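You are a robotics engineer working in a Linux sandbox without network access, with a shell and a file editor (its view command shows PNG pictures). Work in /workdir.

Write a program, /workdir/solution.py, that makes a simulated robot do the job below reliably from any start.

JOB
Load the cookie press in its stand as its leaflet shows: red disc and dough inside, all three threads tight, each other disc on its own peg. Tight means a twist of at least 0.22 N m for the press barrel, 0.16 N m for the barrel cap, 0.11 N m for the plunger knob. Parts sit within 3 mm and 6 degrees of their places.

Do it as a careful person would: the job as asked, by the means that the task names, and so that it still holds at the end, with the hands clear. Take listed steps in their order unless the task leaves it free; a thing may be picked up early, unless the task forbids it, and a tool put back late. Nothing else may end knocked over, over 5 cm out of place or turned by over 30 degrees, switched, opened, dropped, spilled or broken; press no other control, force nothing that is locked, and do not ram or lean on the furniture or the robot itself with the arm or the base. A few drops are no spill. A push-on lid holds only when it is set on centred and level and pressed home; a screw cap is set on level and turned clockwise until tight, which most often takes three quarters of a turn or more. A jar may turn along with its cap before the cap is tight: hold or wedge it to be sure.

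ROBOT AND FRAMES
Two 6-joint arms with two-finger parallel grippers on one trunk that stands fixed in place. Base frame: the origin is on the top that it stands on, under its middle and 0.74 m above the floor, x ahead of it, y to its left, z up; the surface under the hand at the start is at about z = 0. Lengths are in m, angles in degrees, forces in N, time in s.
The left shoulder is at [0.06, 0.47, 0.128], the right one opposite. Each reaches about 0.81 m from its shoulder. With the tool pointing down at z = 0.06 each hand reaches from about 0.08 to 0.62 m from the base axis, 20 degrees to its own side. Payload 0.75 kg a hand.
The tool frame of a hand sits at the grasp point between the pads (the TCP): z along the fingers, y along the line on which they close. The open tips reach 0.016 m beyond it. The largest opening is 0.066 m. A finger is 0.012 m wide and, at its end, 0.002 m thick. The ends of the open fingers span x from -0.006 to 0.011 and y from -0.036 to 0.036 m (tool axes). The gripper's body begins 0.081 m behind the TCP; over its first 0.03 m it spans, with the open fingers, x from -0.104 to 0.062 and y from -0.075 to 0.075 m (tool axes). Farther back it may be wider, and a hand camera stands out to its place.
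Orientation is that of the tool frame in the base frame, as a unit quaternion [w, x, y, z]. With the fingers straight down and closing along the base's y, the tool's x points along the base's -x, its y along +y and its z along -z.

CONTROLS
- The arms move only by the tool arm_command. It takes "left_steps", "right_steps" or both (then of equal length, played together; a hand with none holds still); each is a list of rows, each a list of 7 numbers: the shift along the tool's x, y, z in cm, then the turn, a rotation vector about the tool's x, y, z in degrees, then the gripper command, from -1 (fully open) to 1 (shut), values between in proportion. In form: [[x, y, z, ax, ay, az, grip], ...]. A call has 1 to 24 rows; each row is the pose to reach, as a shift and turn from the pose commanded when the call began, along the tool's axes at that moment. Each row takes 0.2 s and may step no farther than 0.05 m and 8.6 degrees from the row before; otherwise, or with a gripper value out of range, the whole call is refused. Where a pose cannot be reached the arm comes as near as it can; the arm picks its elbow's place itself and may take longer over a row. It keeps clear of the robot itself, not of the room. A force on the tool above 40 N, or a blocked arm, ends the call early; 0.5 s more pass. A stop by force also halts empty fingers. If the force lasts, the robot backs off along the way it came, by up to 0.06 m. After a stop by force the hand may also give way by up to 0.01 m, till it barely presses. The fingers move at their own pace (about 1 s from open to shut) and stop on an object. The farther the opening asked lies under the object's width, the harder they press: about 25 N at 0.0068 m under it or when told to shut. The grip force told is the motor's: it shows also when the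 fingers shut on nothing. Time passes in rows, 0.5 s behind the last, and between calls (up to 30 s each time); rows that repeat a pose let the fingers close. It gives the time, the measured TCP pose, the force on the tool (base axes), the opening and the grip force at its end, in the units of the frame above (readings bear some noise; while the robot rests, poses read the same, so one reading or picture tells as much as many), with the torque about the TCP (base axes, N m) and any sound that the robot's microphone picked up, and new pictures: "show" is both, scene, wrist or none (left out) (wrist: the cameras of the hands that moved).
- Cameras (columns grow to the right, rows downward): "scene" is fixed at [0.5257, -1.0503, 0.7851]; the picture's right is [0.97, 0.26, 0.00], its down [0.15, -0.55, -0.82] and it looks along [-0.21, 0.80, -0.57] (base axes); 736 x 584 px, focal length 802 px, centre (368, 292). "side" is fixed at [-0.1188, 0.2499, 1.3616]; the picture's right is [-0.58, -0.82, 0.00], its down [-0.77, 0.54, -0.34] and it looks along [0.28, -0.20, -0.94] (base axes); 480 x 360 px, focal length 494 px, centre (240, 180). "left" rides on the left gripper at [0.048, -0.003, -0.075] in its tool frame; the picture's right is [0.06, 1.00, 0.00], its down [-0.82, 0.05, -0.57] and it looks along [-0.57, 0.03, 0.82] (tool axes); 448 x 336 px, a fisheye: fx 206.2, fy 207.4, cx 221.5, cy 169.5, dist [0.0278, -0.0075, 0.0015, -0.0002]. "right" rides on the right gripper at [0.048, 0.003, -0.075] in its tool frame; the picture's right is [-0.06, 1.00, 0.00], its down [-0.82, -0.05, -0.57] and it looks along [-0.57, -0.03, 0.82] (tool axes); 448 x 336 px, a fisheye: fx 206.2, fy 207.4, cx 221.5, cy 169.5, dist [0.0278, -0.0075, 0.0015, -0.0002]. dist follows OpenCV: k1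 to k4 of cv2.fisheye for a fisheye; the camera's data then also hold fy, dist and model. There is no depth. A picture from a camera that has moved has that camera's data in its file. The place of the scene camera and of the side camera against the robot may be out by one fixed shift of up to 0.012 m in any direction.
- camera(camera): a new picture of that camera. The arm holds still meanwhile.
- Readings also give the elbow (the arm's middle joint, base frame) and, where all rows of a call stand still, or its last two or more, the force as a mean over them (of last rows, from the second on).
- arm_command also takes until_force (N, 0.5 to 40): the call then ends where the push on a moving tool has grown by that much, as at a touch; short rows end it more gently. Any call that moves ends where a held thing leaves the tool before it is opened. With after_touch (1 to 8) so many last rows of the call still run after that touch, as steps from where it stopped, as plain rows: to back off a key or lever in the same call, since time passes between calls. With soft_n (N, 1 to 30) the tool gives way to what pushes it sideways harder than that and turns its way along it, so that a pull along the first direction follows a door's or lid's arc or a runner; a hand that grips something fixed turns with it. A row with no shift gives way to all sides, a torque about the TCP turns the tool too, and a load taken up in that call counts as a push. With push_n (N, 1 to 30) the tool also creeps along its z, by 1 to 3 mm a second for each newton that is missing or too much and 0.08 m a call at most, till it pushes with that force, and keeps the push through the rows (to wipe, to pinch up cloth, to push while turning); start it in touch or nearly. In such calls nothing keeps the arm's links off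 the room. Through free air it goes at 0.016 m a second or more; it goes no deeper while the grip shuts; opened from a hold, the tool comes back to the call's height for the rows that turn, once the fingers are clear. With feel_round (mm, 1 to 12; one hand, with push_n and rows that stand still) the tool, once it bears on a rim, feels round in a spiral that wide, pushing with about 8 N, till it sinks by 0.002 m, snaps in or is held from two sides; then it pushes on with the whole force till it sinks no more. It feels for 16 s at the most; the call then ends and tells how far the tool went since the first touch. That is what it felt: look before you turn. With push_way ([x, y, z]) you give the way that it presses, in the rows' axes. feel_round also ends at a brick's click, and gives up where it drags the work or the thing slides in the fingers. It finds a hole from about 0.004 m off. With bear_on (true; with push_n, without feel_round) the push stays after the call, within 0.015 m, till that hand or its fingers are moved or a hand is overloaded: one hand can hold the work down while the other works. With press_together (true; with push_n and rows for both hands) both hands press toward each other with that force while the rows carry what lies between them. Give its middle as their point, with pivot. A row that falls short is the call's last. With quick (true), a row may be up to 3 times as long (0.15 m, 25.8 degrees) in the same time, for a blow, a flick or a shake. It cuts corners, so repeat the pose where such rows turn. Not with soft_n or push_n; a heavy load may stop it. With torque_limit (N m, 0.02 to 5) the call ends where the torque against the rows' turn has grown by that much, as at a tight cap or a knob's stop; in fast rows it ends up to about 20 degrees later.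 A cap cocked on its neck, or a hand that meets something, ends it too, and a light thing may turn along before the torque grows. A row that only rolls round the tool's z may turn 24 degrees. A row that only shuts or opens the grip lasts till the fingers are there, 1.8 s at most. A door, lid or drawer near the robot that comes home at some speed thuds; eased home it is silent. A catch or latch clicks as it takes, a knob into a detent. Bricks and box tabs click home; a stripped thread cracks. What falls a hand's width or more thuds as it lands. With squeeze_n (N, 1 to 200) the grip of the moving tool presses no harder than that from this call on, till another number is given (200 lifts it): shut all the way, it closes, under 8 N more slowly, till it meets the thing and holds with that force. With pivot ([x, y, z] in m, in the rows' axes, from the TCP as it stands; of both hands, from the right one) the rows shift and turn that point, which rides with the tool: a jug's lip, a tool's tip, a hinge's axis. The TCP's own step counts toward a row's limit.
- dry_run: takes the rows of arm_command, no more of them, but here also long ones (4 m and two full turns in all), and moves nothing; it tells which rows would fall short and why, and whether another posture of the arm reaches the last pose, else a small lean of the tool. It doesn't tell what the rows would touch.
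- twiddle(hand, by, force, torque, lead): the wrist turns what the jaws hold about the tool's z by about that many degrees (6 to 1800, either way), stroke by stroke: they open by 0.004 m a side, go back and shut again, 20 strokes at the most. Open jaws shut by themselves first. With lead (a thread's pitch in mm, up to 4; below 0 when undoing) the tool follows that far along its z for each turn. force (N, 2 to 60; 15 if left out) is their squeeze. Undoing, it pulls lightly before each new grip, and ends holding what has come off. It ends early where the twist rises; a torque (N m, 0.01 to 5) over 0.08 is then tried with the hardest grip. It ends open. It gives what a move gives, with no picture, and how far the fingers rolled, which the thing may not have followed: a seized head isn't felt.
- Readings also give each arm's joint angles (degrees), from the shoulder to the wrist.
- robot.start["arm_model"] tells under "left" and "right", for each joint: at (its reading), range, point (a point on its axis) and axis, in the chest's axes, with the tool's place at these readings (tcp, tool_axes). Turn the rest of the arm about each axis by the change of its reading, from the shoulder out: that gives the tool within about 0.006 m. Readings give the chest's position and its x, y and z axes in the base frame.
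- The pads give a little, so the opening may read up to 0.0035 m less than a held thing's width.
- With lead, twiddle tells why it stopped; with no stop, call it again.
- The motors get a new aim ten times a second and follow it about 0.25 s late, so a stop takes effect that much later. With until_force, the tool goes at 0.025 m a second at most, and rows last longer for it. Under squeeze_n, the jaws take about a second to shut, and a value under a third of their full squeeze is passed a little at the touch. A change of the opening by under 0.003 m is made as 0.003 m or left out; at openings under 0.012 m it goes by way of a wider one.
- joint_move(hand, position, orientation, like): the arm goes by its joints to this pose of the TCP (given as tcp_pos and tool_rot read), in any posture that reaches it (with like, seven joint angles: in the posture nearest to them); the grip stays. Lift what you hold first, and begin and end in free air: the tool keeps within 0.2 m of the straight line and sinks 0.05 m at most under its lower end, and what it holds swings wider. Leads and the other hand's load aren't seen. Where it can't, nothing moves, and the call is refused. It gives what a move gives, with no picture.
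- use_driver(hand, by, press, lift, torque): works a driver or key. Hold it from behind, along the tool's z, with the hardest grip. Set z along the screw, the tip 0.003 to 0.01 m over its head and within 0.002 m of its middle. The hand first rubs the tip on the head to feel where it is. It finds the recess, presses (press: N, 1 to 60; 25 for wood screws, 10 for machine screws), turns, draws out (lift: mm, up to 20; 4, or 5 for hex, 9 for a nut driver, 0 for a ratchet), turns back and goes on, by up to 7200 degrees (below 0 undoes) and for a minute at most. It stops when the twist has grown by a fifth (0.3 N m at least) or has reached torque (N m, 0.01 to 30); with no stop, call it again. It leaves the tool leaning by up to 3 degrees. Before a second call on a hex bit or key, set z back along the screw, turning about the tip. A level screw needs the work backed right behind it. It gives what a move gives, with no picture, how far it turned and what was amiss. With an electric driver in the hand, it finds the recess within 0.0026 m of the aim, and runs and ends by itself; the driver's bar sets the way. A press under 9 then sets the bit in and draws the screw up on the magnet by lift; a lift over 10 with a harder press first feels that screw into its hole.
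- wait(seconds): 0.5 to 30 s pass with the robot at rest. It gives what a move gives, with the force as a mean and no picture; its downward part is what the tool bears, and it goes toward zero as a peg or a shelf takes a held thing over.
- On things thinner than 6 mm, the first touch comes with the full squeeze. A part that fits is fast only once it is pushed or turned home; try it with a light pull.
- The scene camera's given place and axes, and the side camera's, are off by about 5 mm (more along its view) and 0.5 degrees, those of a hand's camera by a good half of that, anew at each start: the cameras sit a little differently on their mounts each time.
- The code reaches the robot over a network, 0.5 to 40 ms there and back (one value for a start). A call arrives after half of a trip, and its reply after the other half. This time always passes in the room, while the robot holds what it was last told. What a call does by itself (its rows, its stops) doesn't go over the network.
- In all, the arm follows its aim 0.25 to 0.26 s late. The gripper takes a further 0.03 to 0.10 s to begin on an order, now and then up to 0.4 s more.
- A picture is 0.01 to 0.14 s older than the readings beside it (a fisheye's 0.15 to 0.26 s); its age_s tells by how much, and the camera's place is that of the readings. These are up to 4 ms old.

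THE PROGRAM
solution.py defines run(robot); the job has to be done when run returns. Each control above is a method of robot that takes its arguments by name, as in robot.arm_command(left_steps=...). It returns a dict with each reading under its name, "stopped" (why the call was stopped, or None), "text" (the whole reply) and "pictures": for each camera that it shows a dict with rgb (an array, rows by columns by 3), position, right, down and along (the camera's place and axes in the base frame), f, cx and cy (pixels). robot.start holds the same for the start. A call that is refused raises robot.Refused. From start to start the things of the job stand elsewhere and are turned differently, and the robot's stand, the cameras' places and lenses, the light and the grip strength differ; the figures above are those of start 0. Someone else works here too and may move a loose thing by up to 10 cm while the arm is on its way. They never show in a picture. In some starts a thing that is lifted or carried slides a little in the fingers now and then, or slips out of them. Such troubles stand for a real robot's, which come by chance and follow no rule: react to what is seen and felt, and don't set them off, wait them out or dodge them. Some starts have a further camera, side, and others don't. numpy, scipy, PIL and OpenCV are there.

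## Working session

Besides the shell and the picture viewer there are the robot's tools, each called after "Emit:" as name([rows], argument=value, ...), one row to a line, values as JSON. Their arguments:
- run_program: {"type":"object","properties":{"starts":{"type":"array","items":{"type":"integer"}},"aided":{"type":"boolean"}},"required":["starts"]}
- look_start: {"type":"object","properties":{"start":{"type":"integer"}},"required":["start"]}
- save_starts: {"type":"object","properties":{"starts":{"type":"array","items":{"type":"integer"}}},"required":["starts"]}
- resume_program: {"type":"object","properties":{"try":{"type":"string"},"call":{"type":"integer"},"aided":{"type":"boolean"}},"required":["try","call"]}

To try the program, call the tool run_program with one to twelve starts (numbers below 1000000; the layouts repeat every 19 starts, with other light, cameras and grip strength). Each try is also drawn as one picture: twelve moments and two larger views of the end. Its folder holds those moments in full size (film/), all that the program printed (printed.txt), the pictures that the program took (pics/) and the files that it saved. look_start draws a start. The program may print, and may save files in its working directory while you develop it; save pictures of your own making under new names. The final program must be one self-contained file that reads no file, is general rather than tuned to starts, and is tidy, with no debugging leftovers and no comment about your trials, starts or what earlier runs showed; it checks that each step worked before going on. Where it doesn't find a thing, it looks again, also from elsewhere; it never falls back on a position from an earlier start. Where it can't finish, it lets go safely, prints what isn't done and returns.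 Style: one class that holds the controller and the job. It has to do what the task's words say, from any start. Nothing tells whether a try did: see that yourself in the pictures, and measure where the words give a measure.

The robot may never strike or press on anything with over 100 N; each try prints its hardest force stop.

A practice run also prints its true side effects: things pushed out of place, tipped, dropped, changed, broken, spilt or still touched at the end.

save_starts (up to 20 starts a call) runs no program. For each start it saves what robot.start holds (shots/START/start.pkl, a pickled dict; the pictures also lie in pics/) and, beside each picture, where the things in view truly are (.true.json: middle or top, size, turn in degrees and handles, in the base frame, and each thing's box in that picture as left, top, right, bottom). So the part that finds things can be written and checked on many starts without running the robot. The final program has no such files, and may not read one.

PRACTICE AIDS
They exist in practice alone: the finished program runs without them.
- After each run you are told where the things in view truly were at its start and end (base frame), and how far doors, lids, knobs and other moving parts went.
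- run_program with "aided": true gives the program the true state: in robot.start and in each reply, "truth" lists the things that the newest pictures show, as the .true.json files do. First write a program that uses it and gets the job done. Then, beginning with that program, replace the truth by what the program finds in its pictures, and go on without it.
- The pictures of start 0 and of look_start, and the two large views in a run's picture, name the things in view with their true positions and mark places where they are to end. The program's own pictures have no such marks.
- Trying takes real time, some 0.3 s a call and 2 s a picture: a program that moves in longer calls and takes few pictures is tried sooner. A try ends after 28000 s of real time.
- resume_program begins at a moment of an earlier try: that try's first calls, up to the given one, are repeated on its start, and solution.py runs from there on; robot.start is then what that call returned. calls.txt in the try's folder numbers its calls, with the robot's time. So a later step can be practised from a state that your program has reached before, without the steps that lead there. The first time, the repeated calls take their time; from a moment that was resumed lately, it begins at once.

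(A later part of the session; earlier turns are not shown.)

```bash
cd /workdir && cat src/b_vision.py
```

```text
# ---------------------------------------------------------------- cameras

def project(view, points):
    """Pixels of points in a fisheye picture."""
    local = (points - view.pose[:3, 3]) @ view.pose[:3, :3]
    radius = np.hypot(local[..., 0], local[..., 1]) + 1e-12
    angle = np.arctan2(radius, local[..., 2])
    bent = angle * np.polyval(view.lens, np.minimum(angle, 1.6) ** 2)
    return view.centre + view.focal * local[..., :2] * (bent / radius)[..., None]


def sample(image, pixels):
    """Bilinear samples of an image at a two-dimensional array of pixels; zero outside it."""
    pixels = pixels.astype(np.float32)
    return cv2.remap(image, pixels[..., 0], pixels[..., 1], cv2.INTER_LINEAR)


def blurred(image, sigma):
    return cv2.GaussianBlur(image, (0, 0), sigma)


def open_pixels(view, tool, gap):
    """One where the picture shows the room, zero on the fingers and outside the lens's circle."""
    rows, columns = view.rgb.shape[:2]
    mask = np.zeros((rows, columns), np.uint8)
    cv2.circle(mask, tuple(int(c) for c in view.centre), int(1.1 * view.focal[0]), 1, -1)
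    corners = FINGER_OUTLINE + (0, gap / 2, 0)
    outline = np.linspace(corners, np.roll(corners, -1, 0), 8, axis=1).reshape(-1, 3)
    for side in (-1, 1):
        cv2.fillPoly(mask, [project(view, apply(tool, outline * (1, side, 1))).round().astype(np.int32)], 0)
    return cv2.erode(mask, np.ones((2 * view.margin + 1,) * 2, np.uint8)).astype(np.float32)


def balanced(rgb, free):
    """The picture with its greys made neutral."""
    rgb = rgb.astype(np.float32)
    pixels = rgb[::3, ::3][free[::3, ::3] > 0]
    greys = pixels[(np.ptp(pixels, axis=1) < 0.2 * pixels.max(1)) & (pixels.max(1) < 245) & (pixels.min(1) > 50)]
    if len(greys) < 200:
        return rgb
    tint = np.median(greys / greys.mean(1, keepdims=True), axis=0)
    return (rgb / tint).astype(np.float32)


def channel(view, name):
    """An image that is bright where the picture has the named colour; for "any", the picture itself."""
    r, g, b = view.rgb[..., 0], view.rgb[..., 1], view.rgb[..., 2]
    return {"light": lambda: (r + g + b) / 3, "dark": lambda: -(r + g + b) / 3, "wood": lambda: r - b,
            "red": lambda: r - 1.5 * g + 0.5 * b, "green": lambda: g - np.maximum(r, b), "blue": lambda: b - g,
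            "yellow": lambda: np.minimum(r, g) - b, "steel": lambda: b, "any": lambda: view.rgb}[name]()


def hide(view, points):
    """The same view with the outline of some points masked."""
    hull = cv2.convexHull(project(view, points).round().astype(np.int32))
    cover = cv2.dilate(cv2.fillConvexPoly(np.zeros_like(view.free), hull, 1), np.ones((5, 5)))
    return SimpleNamespace(**{**vars(view), "free": view.free * (1 - cover)})


def hull_points(name):
    """Points that enclose a part."""
    part = PARTS[name]
    profile = np.array(PROFILES[name]) / 1e3 if name in PROFILES else [(part.radius, 0), (part.radius, part.height)]
    return np.vstack([circle(radius, z, None, count=16).points for radius, z in profile])


def tint(view, colour, frame, radius):
    """How strongly a circle on a level surface has a colour, point by point."""
    pixels = project(view, apply(frame, circle(radius, 0, None, count=24).points))[None]
    return (sample(channel(view, colour), pixels) / (sample(channel(view, "light"), pixels) + 10))[0]


# ---------------------------------------------------------------- fitting shapes to edges
# A shape is a function from the eye's place in its own frame to the curves that show from
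# there. A curve runs so that its colour lies on the left, seen from the eye.

def curve(points, tangents, colour, weight=1.0):
    return SimpleNamespace(points=points, tangents=tangents, colour=colour, weight=weight)


def line(start, end, colour, weight=1.0, spacing=0.005):
    start, end = np.array(start, float), np.array(end, float)
    count = max(2, int(length(end - start) / spacing))
    points = start + (np.arange(count)[:, None] + 0.5) / count * (end - start)
    return curve(points, np.tile(end - start, (count, 1)), colour, weight)


def circle(radius, z, colour, inside=True, weight=1.0, centre=(0, 0), shown=None, count=60):
    """A circle seen from above, with its colour inside or outside; `shown` picks points by place and outward way."""
    angles = np.arange(count) * 2 * np.pi / count
    outward = np.c_[np.cos(angles), np.sin(angles), np.zeros(count)]
    points = radius * outward + (*centre, z)
    keep = shown(points, outward) if shown else slice(None)
    return curve(points[keep], np.cross(UP, outward)[keep] * (1 if inside else -1), colour, weight)


def outline(eye, profile, colour, weight=1.0):
    """The outline of a solid turned about z; its profile (radius, z in mm) runs from foot to top."""
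    profile = np.array([(0, profile[0][1]), *profile, (0, profile[-1][1])]) / 1e3
    normals = np.diff(profile, axis=0)[:, ::-1] * (1, -1)

    def facing(points, outward, k):
        return ((eye - points) * (normals[k, 0] * outward + normals[k, 1] * UP)).sum(1) > 0

    curves = [circle(*profile[k], colour, upper, weight, count=int(16 + 1600 * profile[k, 0]),
                     shown=lambda p, o: (facing(p, o, k) == upper) & (facing(p, o, k - 1) != upper))
              for k in range(1, len(profile) - 1) for upper in (True, False)]
    for low, high, normal in zip(profile[1:-2], profile[2:-1], normals[1:-1]):
        cosine = (low[0] - normal[1] / normal[0] * (eye[2] - low[1])) / (length(eye[:2]) + 1e-9)
        for side in (1, -1) if abs(cosine) < 1 else ():
            outward = turn_z(heading(eye) + side * np.arccos(cosine))[:, 0]
            ends = [radius * outward + z * UP for radius, z in (low, high)]
            curves.append(line(*ends[::side], colour, weight, 0.004))
    heights = np.linspace(0, profile[-1, 1], 30)
    radii = np.interp(heights, *profile[1:-1, ::-1].T, left=0)
    for each in curves:
        rays = (eye - each.points)[:, None]
        crossings = each.points[:, None] + rays * ((heights - each.points[:, 2:]) / (rays[..., 2] + 1e-9))[..., None]
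        bare = (length(crossings[..., :2]) > radii - 1e-4).all(1)
        each.points, each.tangents = each.points[bare], each.tangents[bare]
    return curves


def stand_shape(eye):
    corners = np.c_[STAND_HALF * [(-1, -1), (1, -1), (1, 1), (-1, 1)], np.full(4, STAND_TOP)]
    curves = []
    for start, end in zip(corners, np.roll(corners, -1, 0)):
        facing = (eye - start) @ np.cross(end - start, UP) / length(end - start) / length(eye)
        if not 0 < facing < 0.15:
            curves.append(line(start, end, "wood"))
        if facing > 0.15:
            curves.append(line(start * (1, 1, 0), end * (1, 1, 0), "wood", 0.2))
    curves.append(circle(WELL_RADIUS, STAND_TOP, "light", inside=False, centre=(WELL_X, 0), count=48))
    return curves + [circle(BOSS_RADIUS, BOSS_TOP, "light", weight=0.5, centre=peg, count=20) for peg in PEGS.values()]


def part_shape(name):
    """The edges by which a part is known."""
    def near(points, outward, eye):
        return ((eye - points) * outward).sum(1) > 0.3 * length(eye - points)

    def ring(eye):
        def past_rim(points, _):
            return length((points + (eye - points) * 0.0167 / (eye[2] - 0.0033))[:, :2]) < 0.026

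        return [circle(0.0301, 0.02, "steel"), circle(0.0272, 0.02, "steel", inside=False),
                circle(0.0204, 0.0033, "any", inside=False, shown=past_rim)]

    def barrel(eye):
        return [circle(0.0265, z + 0.0017 * way, "dark", way < 0, shown=lambda p, o: near(p, o, eye))
                for z in (0.018, 0.082) for way in (-1, 1)]

    def plunger(eye):
        return outline(eye, PROFILES["plunger"], "any") + [circle(0.0036, 0.0775, "any", shown=lambda p, o: near(p, o, eye), count=24)]

    def cap(eye):
        return outline(eye, PROFILES["cap"], "red") + [circle(0.0065, 0.017, "red", inside=False, count=16)]

    colour = {"dough": "wood", "knob": "dark"}.get(name, name)
    return {"ring": ring, "barrel": barrel, "plunger": plunger, "cap": cap}.get(name, lambda eye: outline(eye, PROFILES[name], colour))


def rod_shape(eye):
    """The sides of the plunger's rod, where they show against the cap."""
    return [curve(each.points, -each.tangents, "red") for each in outline(eye, [(5.8, 51), (5.8, 75.5)], "red")[-2:]]


def held_dough_shape(way, gap):
    """The dough between the pads: flattened to `gap` along a unit vector, and shaded by the hand."""
    share = max(0.99 - gap / (2 * PARTS["dough"].radius), 0)
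    return lambda eye: [curve(each.points - share * np.outer(each.points @ way, way), each.tangents, each.colour)
                        for each in outline(eye, PROFILES["dough"], "any")]


def find_edges(view, shape, frame, reach):
    """For each point of a shape: the strongest edge within `reach` pixels across its curve."""
    steps = np.arange(-reach - 1, reach + 1.01, 0.5)
    images, found = {}, []
    for each in shape(apply(inverse(frame), view.pose[:3, 3])):
        if not len(each.points):
            continue
        if each.colour not in images:
            images[each.colour] = blurred(channel(view, each.colour), max(0.5, reach / 10))
        pixels = project(view, apply(frame, each.points))
        along = project(view, apply(frame, each.points + 1e-4 * each.tangents)) - pixels
        along /= length(along)[:, None] + 1e-15
        across = along[:, ::-1] * (-1, 1)
        probes = pixels[:, None] + steps[:, None] * across[:, None]
        profile = sum(sample(images[each.colour], probes + k * along[:, None]) for k in (-1, 0, 1)) / 3
        slope = (profile[:, :-4] - profile[:, 4:]) / 2
        free = sample(view.free, probes)[:, 2:-2] > 0.99
        slope = (length(slope) / 2 if each.colour == "any" else slope) * free
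        peak = np.argmax(slope * np.exp(-0.5 * (steps[2:-2] / reach) ** 2), axis=1)
        inner = np.clip(peak, 1, slope.shape[1] - 2)
        before, top, after = (slope[np.arange(len(peak)), inner + k] for k in (-1, 0, 1))
        offset = steps[inner + 2] + np.clip(0.25 * (before - after) / np.minimum(before - 2 * top + after, -1e-6), -0.4, 0.4)
        visible = free[:, slope.shape[1] // 2] * each.weight
        strength = np.clip((top - 1.2) / 5, 0, 1) * (peak == inner) * (before > 0) * (after > 0)
        found.append((each.points, pixels + offset[:, None] * across, across, visible, strength))
    return [np.concatenate(column) for column in zip(*found)]


def fit(views, shape, frame, doubt, reaches=(8, 4, 2.5, 2.5), pivot=None):
    """Move a shape's pose till its curves lie on the pictures' edges.

    `doubt` is the spread of the first guess: three shifts and three turns in the frame `pivot`.
    `share` in the result is the part of the visible outline that fits.
    """
    pivot = pose(frame[:3, 3]) if pivot is None else pivot
    local = inverse(pivot) @ frame
    prior = 1 / np.asarray(doubt, float) ** 2
    x = np.zeros(6)
    for reach in reaches:
        edges = [(view, *find_edges(view, shape, pivot @ nudge(x) @ local, reach)) for view in views]
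        visible, strength = (np.concatenate([each[k] for each in edges]) for k in (4, 5))

        def misses(x):
            moved = pivot @ nudge(x) @ local
            return np.concatenate([((project(view, apply(moved, points)) - pixels) * across).sum(1)
                                   for view, points, pixels, across, _, _ in edges])

        miss = misses(x)
        slopes = np.stack([(misses(x + 1e-5 * e) - miss) / 1e-5 for e in np.eye(6)], axis=1)
        step = np.zeros(6)
        for scale in reach * np.array([0.8, 0.5, 0.3, 0.2, 0.2]):
            weights = visible * strength / (1 + ((miss + slopes @ step) / scale) ** 2) / (0.25 * reach) ** 2
            information = slopes.T @ (slopes * weights[:, None])
            step = -np.linalg.solve(information + np.diag(prior), slopes.T @ (weights * miss) + prior * x)
        x = x + step
    tolerance = 0.7 + 0.06 / min(length((view.pose - frame)[:3, 3]) for view in views)
    support = (visible * np.minimum(2 * strength, 1) * (np.abs(misses(x)) < tolerance)).sum()
    return SimpleNamespace(pose=pivot @ nudge(x) @ local, information=information, support=support,
                           share=support / max(visible.sum(), 1), visible=visible.sum())


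def shows(name, seen):
    """Whether a fit is good enough to be the part; one of the barrel's two bands alone is not."""
    return seen.visible > 8 and seen.share > (0.65 if name == "barrel" else 0.45)


# ---------------------------------------------------------------- searching the table

def table_grid(cell, z, bounds=TABLE):
    x, y = np.meshgrid(*(np.arange(bounds[0][k], bounds[1][k], cell) for k in (0, 1)))
    return np.stack([x, y, np.full(x.shape, z)], axis=-1)


def kernel_grid(cell, radius):
    steps = np.arange(-int(radius / cell), int(radius / cell) + 1) * cell
    return np.meshgrid(steps, steps)


def matched(image, kernel):
    return cv2.filter2D(image.astype(np.float32), -1, kernel.astype(np.float32), borderType=cv2.BORDER_CONSTANT)


def is_wood(rgb):
    r, g, b = rgb[..., 0], rgb[..., 1], rgb[..., 2]
    return (r - b > 0.3 * r + 4) & (g - b > 0.3 * (r - b)) & (g - b < 0.72 * (r - b))


def stand_guess(view):
    """The pose at which the stand's top covers the most wood in one picture, up to a half turn."""
    cell = 0.005
    grid = table_grid(cell, STAND_TOP)
    pixels = project(view, grid)
    wood = np.where(is_wood(sample(view.rgb, pixels)), 1.0, -1.0) * (sample(view.free, pixels) > 0.99)
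    x, y = kernel_grid(cell, 0.16)
    best, guess = -np.inf, None
    for yaw in np.arange(0, 180, 4) * DEG:
        beyond = np.maximum(np.abs(x * np.cos(yaw) + y * np.sin(yaw)) - STAND_HALF[0],
                            np.abs(y * np.cos(yaw) - x * np.sin(yaw)) - STAND_HALF[1])
        score = matched(wood, (beyond < 0) - 0.7 * ((beyond > 0) & (beyond < 0.02)))
        if score.max() > best:
            best, guess = score.max(), on_table(*grid.reshape(-1, 3)[score.argmax(), :2], yaw)
    return guess
```

```bash
cd /workdir && cat src/b_vision2.py
```

```text
def leaflet_shape(eye):
    foot = np.array([[0, LEAFLET_HALF_WIDTH, 0], [0, -LEAFLET_HALF_WIDTH, 0]])
    rise = 0.2 * np.array([LEAFLET_DEPTH, 0, LEAFLET_HEIGHT])
    return [line(foot[0], foot[1], "light", spacing=0.02), line(foot[0] + rise, foot[0], "light", spacing=0.012),
            line(foot[1], foot[1] + rise, "light", spacing=0.012)]


def likely_poses(views, shape, rest, yaws=(0,), bounds=TABLE, cell=0.002, count=4):
    """Where on the table the pictures agree best with a shape that rests in the pose `rest`, best first."""
    curves = shape(apply(inverse(rest), UP))
    marks = [(each.colour.replace("any", "light"), point, np.cross(UP, rest[:3, :3] @ tangent)) for each in curves
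             for point, tangent in zip(apply(rest, each.points), each.tangents)]
    marks = [mark for mark in marks if length(mark[2]) > 1e-6]
    marks = marks[::1 + len(marks) // 36]
    border = int(max(length(point[:2]) for _, point, _ in marks) / cell) + 3
    padded = bounds + border * cell * np.array([[-1], [1]])
    grid = table_grid(cell, 0, padded)[border:-border, border:-border]
    rows, columns = grid.shape[:2]
    scores, weights = np.zeros((len(yaws), rows, columns), np.float32), np.full((rows, columns), 0.05, np.float32)

    def window(image, shift):
        column, row = np.round(shift[:2] / cell).astype(int) + border
        return image[row:row + rows, column:column + columns]

    for view in views:
        planes = {}
        for colour, z in {(colour, round(point[2], 3)) for colour, point, _ in marks}:
            pixels = project(view, table_grid(cell, z, padded))
            image = sample(blurred(channel(view, colour), 0.6), pixels)
            planes[colour, z] = [cv2.Sobel(image, -1, *order, scale=1 / 8) * (sample(view.free, pixels) > 0.99)
                                 for order in ((1, 0), (0, 1))]
        weight = sample(view.free, project(view, grid + rest[2, 3] * UP)) * (0.3 / length(grid - view.pose[:3, 3])) ** 4
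        weights += weight
        for score, yaw in zip(scores, yaws):
            total = np.zeros((rows, columns), np.float32)
            for colour, point, inward in marks:
                way = turn_z(yaw) @ inward / length(inward)
                along_x, along_y = (window(image, turn_z(yaw) @ point) for image in planes[colour, round(point[2], 3)])
                across = cv2.addWeighted(along_x, way[0], along_y, way[1], 0)
                along = cv2.addWeighted(along_x, way[1], along_y, -way[0], 0)
                total += np.clip((across - np.abs(along)) / 4, 0, 1)
            score += weight * cv2.dilate(total, np.ones((3, 3))) / len(marks)
    scores /= weights
    poses = []
    for _ in range(count):
        turned, row, column = np.unravel_index(scores.argmax(), scores.shape)
        poses.append((scores.max(), on_table(*grid[row, column, :2], yaws[turned]) @ rest))
        scores[:, length(grid - grid[row, column]) < 0.02] = 0
    return poses
```

```bash
cd /workdir && cat src/c_motion.py
```

```text
class CookiePressLoader:
    """Drives both arms through the job."""

    def __init__(self, robot):
        self.robot = robot
        self.arms = [self.describe_arm(name, robot.start) for name in ("left", "right")]
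        self.reply = None
        self.note(robot.start)
        self.stand = None
        self.leaflet = None
        self.places = {}
        self.placed = []
        self.tight = []
        self.turns = dict.fromkeys(THREADS, 0.0)
        self.lost = set()
        self.trays = []
        self.rails = np.zeros(2)
        self.barrel_end_known = False

    # ------------------------------------------------------------ kinematics
    # Joint angles here are true ones: the readings plus the offsets that calibration finds.

    @staticmethod
    def describe_arm(name, start):
        model = start["arm_model"][name]
        points = np.array(model["point"])
        upper = points[3] - points[1]
        side = np.sign(points[1][1])
        sign = np.where([1, 0, 0, 1, 0, 1], np.sign(model["axis"][0][2]), 1)
        return SimpleNamespace(
            name=name, side=side, sign=sign, shoulder=points[1] + np.round(start["chest position"], 3),
            upper=length(upper), crank=np.arccos(upper[2] / length(upper)) - model["at"][1] * DEG,
            fore=length(points[5] - points[3]), hand=length(model["tcp"] - points[5]),
            limits=np.sort(np.array(model["range"])[JOINTS] * DEG * sign[:, None], axis=1),
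            offsets=np.zeros(6), mount=np.zeros(6), calibrated=False, learnt_lag=np.zeros((2, 6)),
            read=None, aim=None, gap=OPENING, grip=-1.0, held=None, grasp=None, view=None)

    @staticmethod
    def chain(arm, q):
        """The elbow, the wrist and the tool's pose."""
        swing = turn_z(q[0])
        elbow = arm.shoulder + arm.upper * (swing @ turn_y(q[1] + arm.crank))[:, 2]
        fore = swing @ turn_y(q[1] + q[2])
        wrist = elbow + arm.fore * fore[:, 2]
        axes = fore @ turn_z(q[3]) @ turn_y(q[4]) @ turn_z(q[5])
        return elbow, wrist, pose(wrist + arm.hand * axes[:, 2], axes)

    def forward(self, arm, q):
        return self.chain(arm, q)[2]

    @staticmethod
    def reach(arm, bend=LEAST_BEND):
        return np.sqrt(arm.upper ** 2 + arm.fore ** 2 + 2 * arm.upper * arm.fore * np.cos(bend))

    @staticmethod
    def wrist_joints(arm, wrist):
        """The first three joint angles that put the wrist at a point within reach."""
        way = wrist - arm.shoulder
        bend = np.arccos(np.clip((way @ way - arm.upper ** 2 - arm.fore ** 2) / (2 * arm.upper * arm.fore), -1, 1))
        lean = np.arctan2(length(way[:2]), way[2]) - np.arctan2(arm.fore * np.sin(bend), arm.upper + arm.fore * np.cos(bend))
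        return np.array([heading(way), lean - arm.crank, bend + arm.crank])

    def solve(self, arm, tool, near=None, bend=LEAST_BEND):
        """Joint angles for a tool pose, in the posture nearest to `near`; None if there are none."""
        wrist = tool[:3, 3] - arm.hand * tool[:3, 2]
        if length(wrist - arm.shoulder) > self.reach(arm, bend) + 1e-9:
            return None
        first = self.wrist_joints(arm, wrist)
        rest = (turn_z(first[0]) @ turn_y(first[1] + first[2])).T @ tool[:3, :3]
        roll, pitch, spin = heading(rest[:, 2]), np.arccos(np.clip(rest[2, 2], -1, 1)), np.arctan2(rest[2, 1], -rest[2, 0])
        postures = [np.r_[first, roll, pitch, spin], np.r_[first, wrapped(roll + np.pi), -pitch, wrapped(spin + np.pi)]]
        near = np.zeros(6) if near is None else near
        q = min(postures, key=lambda each: abs(each[3] - near[3]))
        return q if (np.abs(q - arm.offsets - arm.limits.mean(1)) < np.ptp(arm.limits, axis=1) / 2 - 2 * DEG).all() else None

    def lag(self, arm, q):
        """How far weight and friction leave each joint from its aim, after a falling and a rising move."""
        def height(q):
            elbow, wrist, tool = self.chain(arm, q)
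            return 0.3 * elbow[2] + 0.2 * wrist[2] + 0.5 * tool[2, 3]

        levers = np.array([height(q) - height(q + 1e-4 * e) for e in np.eye(6)]) / 1e-4
        return BARE_LAG + LOAD_LAG * levers + arm.learnt_lag

    def joints(self, arm):
        return arm.read + arm.offsets

    def tool(self, arm):
        return self.forward(arm, self.joints(arm))

    def other(self, arm):
        return self.arms[arm is self.arms[0]]

    # ------------------------------------------------------------ talking to the robot

    def note(self, reply):
        """Take in a reply's readings; the tool's position sharpens the rounded joint angles."""
        self.reply = reply
        for arm in self.arms:
            q = np.array(reply[arm.name + "_joint angles"])[JOINTS] * DEG * arm.sign
            at = self.forward(arm, q)[:3, 3]
            slopes = np.stack([(self.forward(arm, q + 1e-5 * e)[:3, 3] - at) / 1e-5 for e in np.eye(6)], axis=1)
            arm.read = q + slopes.T @ np.linalg.solve(slopes @ slopes.T + 0.02 * np.eye(3), reply[arm.name + "_tcp_pos"] - at)
            arm.gap = reply[arm.name + "_finger_gap"]
            if arm.aim is None:
                arm.aim = arm.read - self.lag(arm, arm.read).mean(0)
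        for arm in self.arms:
            if arm.held and arm.gap < 0.6 * PARTS[arm.held].width:
                name, arm.held = arm.held, None
                self.lose(name)
                raise Trouble(f"the {name} part slipped from the fingers")
            if arm.held:
                self.places[arm.held] = self.tool(arm) @ arm.grasp

    def lose(self, name):
        """Note that a part has to be looked for, first on the table under its last place."""
        self.lost.add(name)
        self.places[name] = on_table(*self.places[name][:2, 3])

    def send(self, arm, aims, **options):
        """Play joint aims, in the readings' terms, as rows. Returns why they ended early, or None."""
        fine = [arm.aim]
        for q in aims:
            step = as_nudge(inverse(self.forward(arm, fine[-1])) @ self.forward(arm, q))
            fine.extend(np.linspace(fine[-1], q, 2 + int(max(length(step[:3]) / 0.04, length(step[3:]) / (7.5 * DEG))))[1:])
        for first in range(1, len(fine), 24):
            batch = fine[first:first + 24]
            origin = inverse(self.forward(arm, arm.aim))
            steps = [as_nudge(origin @ self.forward(arm, q)) for q in batch]
            rows = [[*(100 * step[:3]).tolist(), *(step[3:] / DEG).tolist(), arm.grip] for step in steps]
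            reply = self.robot.arm_command(**{arm.name + "_steps": rows}, **options)
            ended = reply["stopped"] or ("out of reach" if "out of reach" in reply["text"] else None)
            arm.aim = None if ended else batch[-1]
            self.note(reply)
            if ended:
                return ended
        return None

    def follow(self, arm, path, free=True, **options):
        """Move through true joint angles, aiming each joint ahead by its friction.

        In free air the friction is learnt from where the joints come to rest.
        """
        aims, aim, at, rising = [], arm.aim, arm.read, np.full(6, -1)
        for q in path:
            q = q - arm.offsets
            moves = np.abs(q - at) > np.array([0.025, 0.025, 0.04, 0.08, 0.06, 0.25]) * DEG
            rising = np.where(moves, q > at, rising)
            aim = np.where(moves, q - self.lag(arm, q)[rising, np.arange(6)], aim)
            at = np.where(moves, q, at)
            aims.append(aim)
        ended = self.send(arm, aims + aims[-1:], **options)
        if free and ended:
            raise Trouble(f"the {arm.name} arm was stopped: {ended}")
        if free:
            joints = np.flatnonzero(rising >= 0)
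            arm.learnt_lag[rising[joints], joints] += 0.8 * (arm.read - at)[joints]
            arm.learnt_lag = np.clip(arm.learnt_lag, -1.5 * DEG, 1.5 * DEG)
        return ended

    def straight(self, arm, q, goal, step=0.02):
        """Joint angles along a straight line of the tool from `q` to a pose; None if out of reach."""
        start = self.forward(arm, q)
        way = as_nudge(inverse(start) @ goal)
        count = int(np.ceil(max(length(way[:3]) / step, length(way[3:]) / (5 * DEG), 1)))
        path = [q]
        for k in range(1, count + 1):
            path.append(self.solve(arm, start @ nudge(way * k / count), path[-1], bend=0.5 * LEAST_BEND))
            if path[-1] is None or np.abs(path[-1] - path[-2]).max() > 25 * DEG:
                return None
        return path[1:]

    def glide(self, arm, goal, step=0.02, free=True):
        path = self.straight(arm, self.joints(arm), goal, step)
        if path is None:
            raise Trouble(f"the {arm.name} arm cannot reach {goal[:3, 3].round(3)}")
        return self.follow(arm, path, free)

    def miss(self, arm, goal, point=(0, 0, 0)):
        """Where a point that rides with the tool is, against where it would be at the goal."""
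        return apply(self.tool(arm), point) - apply(goal, point)

    def settle(self, arm, goal, within=0.0007, point=(0, 0, 0), back=0.012 * UP):
        """Bring a point of the tool to rest at its goal; its height counts less.

        Small corrections make the joints stick and jump, so each new try backs off and comes in again.
        """
        for attempt in range(6):
            path = [self.joints(arm)]
            if attempt or (self.miss(arm, goal) @ back < 0.5 * back @ back):
                path += self.straight(arm, path[0], shifted(goal, back)) or []
                path.append(path[-1])
            approach = self.straight(arm, path[-1], goal, 0.005)
            if approach is None:
                raise Trouble(f"the {arm.name} arm cannot reach {goal[:3, 3].round(3)}")
            self.follow(arm, path[1:] + approach)
            if length(self.miss(arm, goal, point) * (1, 1, 0.3)) < within * (1 + 0.15 * attempt):
                break

    def press(self, arm, depth):
        """Aim lower by `depth`, whatever the tool is touching."""
        q = self.joints(arm)
        lower = self.solve(arm, shifted(self.tool(arm), -depth * UP), q, bend=0)
        self.send(arm, [arm.aim + (0 if lower is None else lower - q)] * 2)

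    def sink(self, arm, goal, step=0.005):
        """Go down to a pose, and press on a little if the tool stays high. Returns how high it stays."""
        if self.miss(arm, goal)[2] > 0.004:
            self.glide(arm, goal, step, free=False)
        for _ in range(3):
            if 0.001 < self.miss(arm, goal)[2] < 0.008:
                self.press(arm, min(self.miss(arm, goal)[2], 0.002))
        return self.miss(arm, goal)[2]

    def swing(self, arm, q, splits=2):
        """Go to joint angles by the joints; this also tells exactly where the arm is aimed."""
        if q is None:
            raise Trouble(f"the {arm.name} arm's goal is out of its reach")
        arm.learnt_lag[:] = 0
        aim = q - arm.offsets - self.lag(arm, q)[(q > self.joints(arm)).astype(int), np.arange(6)]
        tool = self.forward(arm, aim)
        try:
            reply = self.robot.joint_move(
                hand=arm.name, position=tool[:3, 3].tolist(),
                orientation=np.roll(Rotation.from_matrix(tool[:3, :3]).as_quat(), 1).tolist(),
                like=np.insert(aim * arm.sign / DEG, 2, 0).tolist())
        except self.robot.Refused:
            if splits:
                for stop in ((self.joints(arm) + q) / 2, q):
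                    self.swing(arm, stop, splits - 1)
            else:
                self.follow(arm, [q])
            return
        arm.aim = None
        self.note(reply)
        if reply["stopped"] or np.abs(self.joints(arm) - q).max() > 20 * DEG:
            raise Trouble(f"the {arm.name} arm did not arrive: {reply['stopped']}")
        arm.aim = aim

    def set_fingers(self, arm, gap, squeeze=200):
        arm.grip = float(np.clip(1 - 2 * gap / OPENING, -1, 1))
        return self.send(arm, [arm.aim] * 4, squeeze_n=squeeze)

    # ------------------------------------------------------------ keeping clear

    def spheres(self, arm, q, gap=None):
        """Spheres that cover the arm, the hand and what it holds."""
        elbow, wrist, tool = self.chain(arm, q)
        finger = FINGER_SPHERES + (0, (arm.gap if gap is None else gap) / 2, 0, 0)
        local = [BODY_SPHERES, np.stack([finger, finger * (1, -1, 1, 1)], axis=1).reshape(-1, 4)]
        if arm.held:
            part = PARTS[arm.held]
            heights = np.linspace(0.008, part.height - 0.008, 1 + int(part.height / 0.025))
            rim = circle(part.radius - 0.008, 0, None, count=8).points
            points = apply(arm.grasp, (rim + heights[:, None, None] * UP).reshape(-1, 3))
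            local.append(np.c_[points, np.full(len(points), 0.009)])
        local = np.vstack(local)
        corner = arm.shoulder + arm.upper * (turn_z(q[0]) @ turn_y(q[1]))[:, 2]
        return np.vstack([np.r_[corner, 0.02], np.c_[np.linspace(elbow, wrist, 8)[:-1], np.full(7, 0.04)],
                          np.c_[apply(tool, local[:, :3]), local[:, 3]]])

    def clearance(self, arm, path, ignore=(), gap=None, landing=False):
        """For each posture of a path, the least distance of the arm from the room and the robot.

        When `landing`, the fingertips and what they hold may come down to the table or the stand.
        """
        own = np.array([self.spheres(arm, q, gap) for q in path])
        excused = 0.02 * landing * (own[..., 3] < 0.01)
        points, other = own[..., :3], self.other(arm)

        def from_box(frame, half, top):
            local = apply(inverse(frame), points)
            return length(np.maximum(np.abs(local) - (*half, top), 0))

        def from_post(centre, radius, top):
            return np.hypot(np.maximum(length(points[..., :2] - centre[:2]) - radius, 0), np.maximum(points[..., 2] - top, 0))

        rooms = [points[..., 2] + excused, ROOM[0] - points[..., 0], ROOM[1] - np.abs(points[..., 1])]
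        for each in self.arms:
            rooms += [from_post(each.shoulder, 0.105, 0.015), from_post(each.shoulder, 0.07, 0.15)]
        balls = MAST_SPHERES if "arm" in ignore else np.vstack([MAST_SPHERES, self.spheres(other, self.joints(other))])
        rooms.append((length(points[:, :, None] - balls[:, :3]) - balls[:, 3]).min(-1))
        ahead, aside, up = np.moveaxis(apply(inverse(on_table(0.42, 0) if self.leaflet is None else self.leaflet), points), -1, 0)
        before = (up * LEAFLET_DEPTH - ahead * LEAFLET_HEIGHT) / np.hypot(LEAFLET_DEPTH, LEAFLET_HEIGHT)
        beside = 0 if self.leaflet is None else np.maximum(np.abs(aside) - LEAFLET_HALF_WIDTH, 0)
        rooms.append(np.hypot(np.maximum(np.maximum(before, up - LEAFLET_HEIGHT), 0), beside))
        rooms.append(np.maximum(points[..., 1] - TABLE[0, 1] + 0.04, points[..., 2] - 0.16))
        if not self.places:
            rooms.append(points[..., 2] - 0.09)
        if self.stand is not None and "stand" not in ignore:
            rooms.append(from_box(self.stand, STAND_HALF, STAND_TOP) + excused)
            rooms += [from_post(apply(self.stand, (*peg, 0)), BOSS_RADIUS, PEG_TOP)
                      for name, peg in PEGS.items() if name not in ignore]
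        for name, frame in self.places.items():
            if name not in ignore and name != arm.held:
                part = PARTS[name]
                local = apply(inverse(frame), points)
                beyond = np.abs(local[..., 2] - part.height / 2) - part.height / 2
                rooms.append(np.hypot(np.maximum(length(local[..., :2]) - part.radius, 0), np.maximum(beyond, 0)))
        return (np.min(rooms, axis=0) - own[..., 3]).min(1)

    def raised(self, arm, q, rise, tuck=0.0):
        """A posture with the wrist higher by `rise`, and drawn in by `tuck` or as far as that needs."""
        way = self.chain(arm, q)[1] - arm.shoulder + rise * UP
        out = min(length(way[:2]) - tuck, np.sqrt(max(self.reach(arm) ** 2 - way[2] ** 2, 0)))
        first = self.wrist_joints(arm, arm.shoulder + turn_z(q[0]) @ (max(out, 0.15), 0, way[2]))
        pitch = q[4] + (q[1] + q[2] - first[1] - first[2]) * np.cos(q[3])
        return np.r_[first, q[3], np.clip(pitch, *(arm.limits[4] + (6 * DEG, -6 * DEG))), q[5]]

    def travel(self, arm, goal, margin=0.025):
        """Go to a posture: up, across and down, as low as keeps clear of everything.

        Loose parts may have been moved, so a long way leads over the tallest of them.
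        """
        if goal is None:
            raise Trouble(f"the {arm.name} arm's goal is out of its reach")
        start = self.joints(arm)
        first, last = (self.forward(arm, q)[:3, 3] for q in (start, goal))
        heights = first[2], last[2]
        tops = [frame[2, 3] + PARTS[name].height * frame[2, 2] + 0.03 * np.sin(tilt(frame)) + 0.015
                for name, frame in self.places.items() if name != arm.held and not self.on_stand(frame)]
        floor = max(tops, default=0) if length((last - first)[:2]) > 0.05 else 0
        ends = np.minimum(self.clearance(arm, [start, goal]) - 0.004, margin)
        best, route = -np.inf, None
        for tuck, level in [(t, z) for t in (0, 0.08) for z in (0.0, 0.09, 0.13, 0.17, 0.21, 0.25, 0.3, 0.35)]:
            up, down = ([self.raised(arm, q, max(level - z, 0) * share, tuck * share ** 2)
                         for share in np.linspace(0, 1, 2 + int((max(level - z, 0) + 2 * tuck) / 0.025))]
                        for q, z in zip((start, goal), heights))
            across = np.linspace(up[-1], down[-1], 3 + int(length(up[-1] - down[-1]) / (4 * DEG)))
            travelled = np.array([self.forward(arm, q)[:3, 3] for q in across])
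            wanted = np.minimum(np.minimum(ends[0] + 0.3 * length(travelled - first), ends[1] + 0.3 * length(travelled - last)), margin)
            lowest = min((self.spheres(arm, q) @ (0, 0, 1, -1)).min() for q in across)
            spare = min((self.clearance(arm, across) - wanted).min(), self.clearance(arm, up).min() - ends[0],
                        self.clearance(arm, down).min() - ends[1], 0.1 * (lowest - floor))
            if spare > best:
                best, route = spare, (up, down)
            if spare >= 0:
                break
        if best < -0.6 * margin:
            raise Trouble(f"the {arm.name} arm has no clear way")
        up, down = route
        if np.abs(up[-1] - start).max() > DEG:
            self.follow(arm, up[1:])
        parts = 1 + int(abs(down[-1][0] - up[-1][0]) / (60 * DEG))
        for q in np.linspace(up[-1], down[-1], parts + 1)[1:]:
            self.swing(arm, q)
        if np.abs(down[-1] - goal).max() > DEG:
            self.follow(arm, down[-2::-1])

    def park(self, arm):
        """Draw an arm back to its own side of the table."""
        q = self.solve(arm, pose(arm.shoulder + (0.22, -0.06 * arm.side, 0.14), pointing(-15 * DEG * arm.side)))
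        if np.abs(q - self.joints(arm)).max() > 5 * DEG:
            self.travel(arm, q)
```

```bash
cd /workdir && cat src/d_see.py src/d_see2.py
```

```text
    # ------------------------------------------------------------ seeing

    def look(self, arm):
        """A picture from a hand's camera, taken at rest."""
        self.note(self.robot.wait(seconds=0.5))
        picture = self.robot.camera(camera=arm.name)["pictures"][arm.name]
        axes = Rotation.from_matrix(np.c_[picture["right"], picture["down"], picture["along"]]).as_matrix()
        view = SimpleNamespace(
            arm=arm, read=arm.read, rgb=picture["rgb"], margin=3 if arm.calibrated else 9,
            seat=inverse(self.forward(arm, arm.read)) @ pose(picture["position"], axes),
            focal=np.array([picture["f"], picture["fy"]]), centre=np.array([picture["cx"], picture["cy"]]),
            lens=np.r_[picture["dist"][::-1], 1.0])
        view.pose = self.camera_pose(view, arm.offsets, arm.mount)
        view.tool = self.tool(arm)
        view.free = open_pixels(view, view.tool, arm.gap)
        view.rgb = balanced(view.rgb, view.free)
        arm.view = view
        return view

    def camera_pose(self, view, offsets, mount):
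        return self.forward(view.arm, view.read + offsets) @ view.seat @ nudge(mount)

    def viewpoint(self, arm, target, axes, distance, sight=(-0.27, 0, 0.96)):
        """A clear posture with these tool axes that has a point along `sight` from the camera, or None."""
        q = self.solve(arm, pose(target - axes @ (CAMERA + distance * np.array(sight)), axes))
        return q if q is not None and abs(q[4]) > 15 * DEG and self.clearance(arm, [q])[0] > 0.025 else None

    def overlook(self, arm, target, distances, pitches=(0, 15, 30, 45), yaw=None):
        """A picture of a point, taken past the fingers and past what they hold."""
        yaw = self.bearing(arm, target) if yaw is None else yaw
        sights = [(-0.1, 0.56, 0.82), (-0.1, -0.56, 0.82)] if arm.held else [(-0.27, 0, 0.96)]
        for aside, pitch, distance, sight in product((0, 30, -30, 60, -60), pitches, distances, sights):
            q = self.viewpoint(arm, target, pointing(yaw + aside * DEG, pitch * DEG), distance, sight)
            if q is not None:
                self.travel(arm, q)
                arm.view = self.without(self.look(arm), [arm.held] if arm.held else [])
                return arm.view
        raise Trouble(f"the {arm.name} camera has no view of {target.round(2)}")

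    def without(self, view, names):
        for name in names:
            view = hide(view, apply(self.places[name], hull_points(name)))
        return view

    def bearing(self, arm, point):
        return heading(point[:2] - arm.shoulder[:2])

    def sight_stand(self, view, guess=None):
        """The stand's pose as one picture shows it, or None."""
        if guess is None:
            guess = stand_guess(view)
            guesses, reaches = [guess, guess @ on_table(0, 0, np.pi)], (14, 10, 6, 4, 2.5, 2.5)
        else:
            guesses, reaches = [guess], (10, 6, 4, 2.5, 2.5)
        fits = [fit([view], stand_shape, each, [0.02] * 3 + [0.08] * 3, reaches) for each in guesses]
        best = max(fits, key=lambda each: each.support)
        return best if best.support > 85 and best.share > 0.72 else None

    def adjust(self, sightings):
        """Fit joint offsets, camera mounts and the stand's place to its sightings; returns how far each is off."""
        stand = self.stand
        spread = np.r_[np.tile(np.r_[np.array([1, 1, 1.5, 3, 3, 3]) * DEG, 0.002, 0.002, 0.003, [0.4 * DEG] * 3], 2), 1, 1, 1]

        def errors(x):
            frame = on_table(*x[24:26]) @ stand @ on_table(0, 0, x[26])
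            rows = []
            for view, seen, weight in sightings:
                own = x[:12] if view.arm is self.arms[0] else x[12:24]
                measured = self.camera_pose(view, own[:6], own[6:]) @ seen
                error = weight @ np.r_[frame[:3, 3] - measured[:3, 3], as_nudge(frame @ inverse(measured))[3:]]
                rows.append(error / (1 + error @ error / 30) ** 0.25)
            return np.r_[np.concatenate(rows), x / spread]

        start = np.r_[np.concatenate([np.r_[arm.offsets, arm.mount] for arm in self.arms]), 0, 0, 0]
        result = least_squares(errors, start, x_scale=np.minimum(spread, 0.01), max_nfev=12)
        for arm, own in zip(self.arms, result.x[:24].reshape(2, 12)):
            arm.offsets, arm.mount = own[:6], own[6:]
        self.stand = on_table(*result.x[24:26]) @ stand @ on_table(0, 0, result.x[26])
        return np.array([length((self.camera_pose(view, view.arm.offsets, view.arm.mount) @ seen - self.stand)[:2, 3])
                         for view, seen, _ in sightings])

    def record(self, view, sighting):
        """What `adjust` needs of a sighting: the stand in the camera's frame and the weight of that."""
        floor = np.diag([0.00015] * 3 + [0.05 * DEG] * 3) ** 2
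        spread = np.linalg.inv(sighting.information + np.eye(6)) + floor
        return view, inverse(view.pose) @ sighting.pose, np.linalg.cholesky(np.linalg.inv(spread)).T

    def find_stand(self, arm):
        """Look over the table from one place after another till the stand shows whole."""
        targets = [np.array([x, y * arm.side, 0]) for x, y in ((0.27, 0), (0.25, 0.12), (0.35, 0), (0.17, 0), (0.3, -0.1), (0.3, 0.25))]
        if self.stand is not None:
            targets.insert(0, self.stand[:3, 3])
        for target in targets:
            for _ in range(2):
                postures = [self.viewpoint(arm, target, pointing(self.bearing(arm, target), pitch * DEG), distance)
                            for pitch in (0, 10, 20, 30) for distance in (0.3, 0.26, 0.34)]
                postures = [q for q in postures if q is not None]
                if not postures:
                    break
                self.travel(arm, postures[0])
                view = self.look(arm)
                sighting = self.sight_stand(view)
                if sighting:
                    return view, sighting
                target = stand_guess(view)[:3, 3]
        raise Trouble("the stand is not to be seen")

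    def show_stand(self, arm, sightings):
        """Show a hand's camera the stand from many sides; False if the stand has moved meanwhile."""
        for spin, pitch, lean in ((0, 10, 25), (60, 30, 10), (115, 5, 0), (60, 0, -15), (0, 40, 0), (0, -8, 0),
                                  (-60, 0, 15), (-115, 5, 0), (-60, 30, -10), (0, 10, -25)):
            target = apply(self.stand, STAND_TOP * UP)
            postures = [self.viewpoint(arm, target, turn_z(self.bearing(arm, target)) @ turn((lean * DEG, 0, 0))
                                       @ pointing(0, (pitch + more) * DEG) @ turn_z(spin * DEG), distance)
                        for more in (0, 8, 16, 24) for distance in (0.23, 0.26, 0.3)]
            postures = [q for q in postures if q is not None]
            if postures:
                self.travel(arm, postures[0])
                view = self.look(arm)
                sighting = self.sight_stand(view, self.stand) or self.sight_stand(view)
                if sighting:
                    sightings.append(self.record(view, sighting))
                    if self.adjust(sightings).max() > 0.012:
                        return False
        return sum(view.arm is arm for view, _, _ in sightings) > 5

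    def calibrate(self):
        """Learn how the readings are off. The first arm also looks last, to be sure that the stand kept still."""
        for _ in range(5):
            sightings = []
            for turn_number, arm in enumerate(self.arms + self.arms[:1]):
                self.park(self.other(arm))
                view, sighting = self.find_stand(arm)
                if not sightings:
                    self.stand = on_table(*sighting.pose[:2, 3], heading(sighting.pose[:, 0]))
                sightings.append(self.record(view, sighting))
                misfits = self.adjust(sightings)
                if turn_number == 2 and misfits[-1] < 0.002 and np.sort(misfits)[-3] < 0.002:
                    return
                if turn_number == 2 or not self.show_stand(arm, sightings):
                    break
                arm.calibrated = True
        raise Trouble("the arms could not be calibrated")

    # ------------------------------------------------------------ finding and measuring things

    def survey(self, shift=0.0):
        """Look over the whole table and find the leaflet and every loose part."""
        views = []
        for arm in self.arms:
            self.park(self.other(arm))
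            for x, y in ((0.56, 0), (0.5, 0.1), (0.5, 0.3), (0.3, 0.3), (0.3, 0.1), (0.1, 0.1)):
                with suppress(Trouble):
                    target = np.array([x + shift, (y + shift) * arm.side, 0])
                    views.append(self.overlook(arm, target, (0.32, 0.36), (0, 10, 20, 30, 40, 50)))
        if self.leaflet is None:
            guesses = likely_poses(views, leaflet_shape, pose(), np.arange(-14, 15, 2) * DEG, LEAFLET_AREA, 0.004)
            fits = [fit(views, leaflet_shape, guess, (0.01, 0.02, 1e-4, 1e-4, 1e-4, 0.05)) for _, guess in guesses]
            self.leaflet = max(fits, key=lambda each: each.support).pose
        loose = [name for name in PARTS if name not in self.placed and all(arm.held != name for arm in self.arms)]
        missing = [name for name in loose if not self.spot(views, name)]
        discs = [frame[:2, 3] for name, frame in self.places.items() if name != "dough" and self.on_tray(frame)]
        if len(discs) > 1:
            self.rails = np.linalg.svd(discs - np.mean(discs, axis=0))[2][0]
        return missing

    def spot(self, views, name, bounds=TABLE):
        """Search pictures for a loose part and note its place; False if it isn't there."""
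        across, up = np.meshgrid(np.linspace(-1, 1, 9), np.linspace(0, 1, 7))
        sheet = np.stack([up * LEAFLET_DEPTH, across * LEAFLET_HALF_WIDTH, up * LEAFLET_HEIGHT], axis=-1).reshape(-1, 3)
        views = [self.without(hide(view, apply(self.leaflet, sheet)), self.placed) for view in views]
        shape, best, place = part_shape(name), 0.65, None
        for rank, (rest, yaws) in enumerate(resting_poses(name)):
            for score, guess in likely_poses(views, shape, rest, yaws, bounds, count=8):
                centre = middle(name, guess)
                rim = circle(0.028, min(centre[2], 0.015), None, centre=centre[:2], count=12).points
                showing = [view for view in views if sample(view.free, project(view, rim)[None]).mean() > 0.8]
                fits = [fit([view], shape, guess, LOOSE, (4, 2.5, 2.5), pose(centre))
                        for view in sorted(showing, key=lambda view: length(view.pose[:3, 3] - centre))[:3]]
                if fits:
                    scatter = length(np.std([each.pose[:3, 3] for each in fits], axis=0))
                    merit = np.mean([each.share for each in fits]) + 0.3 * score - 15 * scatter - 0.05 * rank
                    if merit > best:
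                        best, place = merit, max(fits, key=lambda each: each.support).pose
        if place is None:
            return False
        if name == "barrel" and place[:3, 2] @ self.places.get(name, place)[:3, 2] < 0:
            place = place @ END_FOR_END
        self.places[name] = place
        self.lost.discard(name)
        return True

    def search(self, arm, name):
        """Find a part that isn't where it was: first near there, then all over the table."""
        with suppress(Trouble, KeyError):
            centre = middle(name, self.places[name]) * (1, 1, 0)
            views = [self.look(arm), self.overlook(arm, centre, (0.3, 0.26, 0.34))]
            if self.spot(views, name, centre[:2] + [[-0.16], [0.16]]):
                return
        if all(name in self.survey(shift) for shift in (0.0, 0.05, -0.05)):
            raise Trouble(f"the {name} part is not to be seen")

    def fit_part(self, view, name, doubt):
        fits = [fit([view], part_shape(name), self.places[name], doubt, reaches) for reaches in ((5, 2.5, 2.5), (14, 8, 4, 2.5, 2.5))]
        return max(fits, key=lambda each: each.support)

    def sight(self, view, name, doubt):
        """A part's pose as a picture shows it, or None if it isn't near its place."""
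        seen = self.fit_part(view, name, doubt)
        return seen.pose if shows(name, seen) else None

    def sight_held(self, arm):
        """Measure how the held part sits between the pads, where it may have slid or turned."""
        view = self.look(arm)
        shape = held_dough_shape(arm.grasp[1, :3], arm.gap) if arm.held == "dough" else part_shape(arm.held)
        pads, grasp = view.tool @ pose(PAD), pose(-PAD) @ arm.grasp
        fits = [fit([view], shape, pads @ grasp, GRIPPED, (6, 3, 2.5), pads)]
        if fits[0].share < 0.85:
            slides = 0.005 * np.array([(0, 0, 0), (1, 0, 0), (-1, 0, 0), (0, 0, 1), (0, 0, -1), (0, 0, 2)])
            fits += [fit([view], shape, pads @ pose(slide, turn_y(angle * DEG)) @ grasp, GRIPPED, (8, 4, 2.5), pads)
                     for slide, angle in product(slides, (0, -12, 12, -24, 24))]
        changes = [as_nudge(inverse(pads) @ each.pose @ inverse(grasp)) for each in fits]
        best = fits[np.argmax([each.share - 8 * length(x[:3]) - 0.25 * length(x[3:]) for each, x in zip(fits, changes)])]
        if shows(arm.held, best):
            arm.grasp, self.places[arm.held] = inverse(view.tool) @ best.pose, best.pose

    def sight_rod(self, arm):
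        """Measure the plunger's rod across the line of sight of the last picture, and return its place."""
        view, frame = self.without(arm.view, [arm.held]), self.places["plunger"]
        pivot = on_table(*frame[:2, 3], heading(frame[:3, 3] - view.pose[:3, 3]))
        seen = fit([view], rod_shape, frame, (1e-4, 0.003, 1e-4, 1e-4, 1e-4, 1e-4), (9, 5, 2.5, 2.5), pivot)
        if seen.support > 3:
            self.places["plunger"] = seen.pose
        return self.places["plunger"][:3, 3].copy()

    def fit_stand(self, view):
        level = on_table(*self.stand[:2, 3], heading(self.stand[:, 0]))
        return fit([self.without(view, self.placed)], stand_shape, level, (0.01, 0.01, 0.001, 0.003, 0.003, 0.05))

    def stand_has_moved(self, arm):
        """Whether the last picture, taken past a held part, shows that the stand isn't at its place."""
        seen = self.fit_stand(self.without(arm.view, [arm.held]))
        return seen.visible > 20 and (seen.share < 0.4 or length((seen.pose - self.stand)[:2, 3]) > 0.008)

    def track_stand(self, view):
        """Update the place of the stand and of all that is on it; False if it isn't near its place."""
        seen = self.fit_stand(view)
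        if seen.share < 0.65 or seen.support < 15:
            return False
        self.move_stand(seen.pose)
        return True

    def move_stand(self, frame):
        stand = on_table(*frame[:2, 3], heading(frame[:, 0]), frame[2, 3])
        for name in self.placed:
            self.places[name] = stand @ inverse(self.stand) @ self.places[name]
        self.stand = stand

    def search_stand(self, arm):
        """Look from farther off for a stand that has been moved, with all that is on it."""
        before = self.stand
        for shift in 0.08 * np.array([(0, 0, 0), (1, 0, 0), (-1, 0, 0), (0, 1, 0), (0, -1, 0)]):
            with suppress(Trouble):
                view = self.overlook(arm, before[:3, 3] + shift, (0.33, 0.3, 0.27), (0, 10, 20, 30, 40))
                guess, best, found = stand_guess(view), 0.65, before
                for each in (guess, guess @ on_table(0, 0, np.pi)):
                    self.move_stand(each)
                    seen = self.fit_stand(view)
                    merit = seen.share + 0.05 * each[:3, 0] @ before[:3, 0]
                    if seen.support > 35 and merit > best:
                        best, found = merit, seen.pose
                self.move_stand(found)
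                if found is not before:
                    return
        raise Trouble("the stand is not to be seen")

    def view_stand(self, arm, point, pitches, yaw=None):
        """A close picture of a point of the stand's frame, wherever the stand may have got to."""
        for distance in (0.17, 0.2, 0.23):
            view = self.overlook(arm, apply(self.stand, point), distance + np.array([0, 0.03, 0.07, 0.11]), pitches, yaw)
            if self.track_stand(view):
                return view
            self.search_stand(arm)
        raise Trouble("the stand does not keep its place")

    def sight_placed(self, view, name):
        """Measure a part that is in the stand, and return the middle of its top."""
        seen = self.sight(view, name, SEATED)
        if seen is None:
            raise Trouble(f"the {name} part is not in its place")
        self.places[name][:2, 3] = apply(seen, PARTS[name].height * UP)[:2]
        return self.places[name][:2, 3].copy()

    def is_seated(self, arm, name):
        """Look whether a part sits in its place, in doubt from a second side. If it lies near it instead, that is noted."""
        part = PARTS[name]
        seat = THREADS[name].seat if name in self.tight else part.seat
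        point = np.array([*PEGS.get(name, (WELL_X, 0)), seat + part.height / 2])
        for aside in (0, 50 * DEG * arm.side):
            view = self.view_stand(arm, point, (30, 15, 45, 0), self.bearing(arm, apply(self.stand, point)) + aside)
            self.places[name] = self.home(name, seat)
            if self.shows_seated(view, name):
                return True
        return False

    def shows_seated(self, view, name):
        frame = self.places[name]
        if name in ("red", "dough"):
            disc = np.median(tint(view, "red", self.home("red", PARTS["dough"].seat), 0.019))
            if name == "red":
                return disc > 0.6 and (tint(view, "red", self.home("red", PARTS["red"].rim), 0.03) > 0.8).mean() < 0.2
            return disc < 0.16 and np.median(tint(view, "wood", shifted(frame, PARTS[name].height * UP), 0.01)) > 0.15
        upright, cocked = (self.fit_part(view, name, doubt) for doubt in (UPRIGHT, COCKED))
        seen = upright if upright.support > 0.85 * cocked.support else cocked
        if not shows(name, seen):
            return False
        error = (seen.pose - frame)[:3, 3]
        if length(error[:2]) < 0.0035 and abs(error[2]) < 0.0045 and tilt(seen.pose) < 5 * DEG:
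            return True
        self.places[name] = seen.pose
        return False
```

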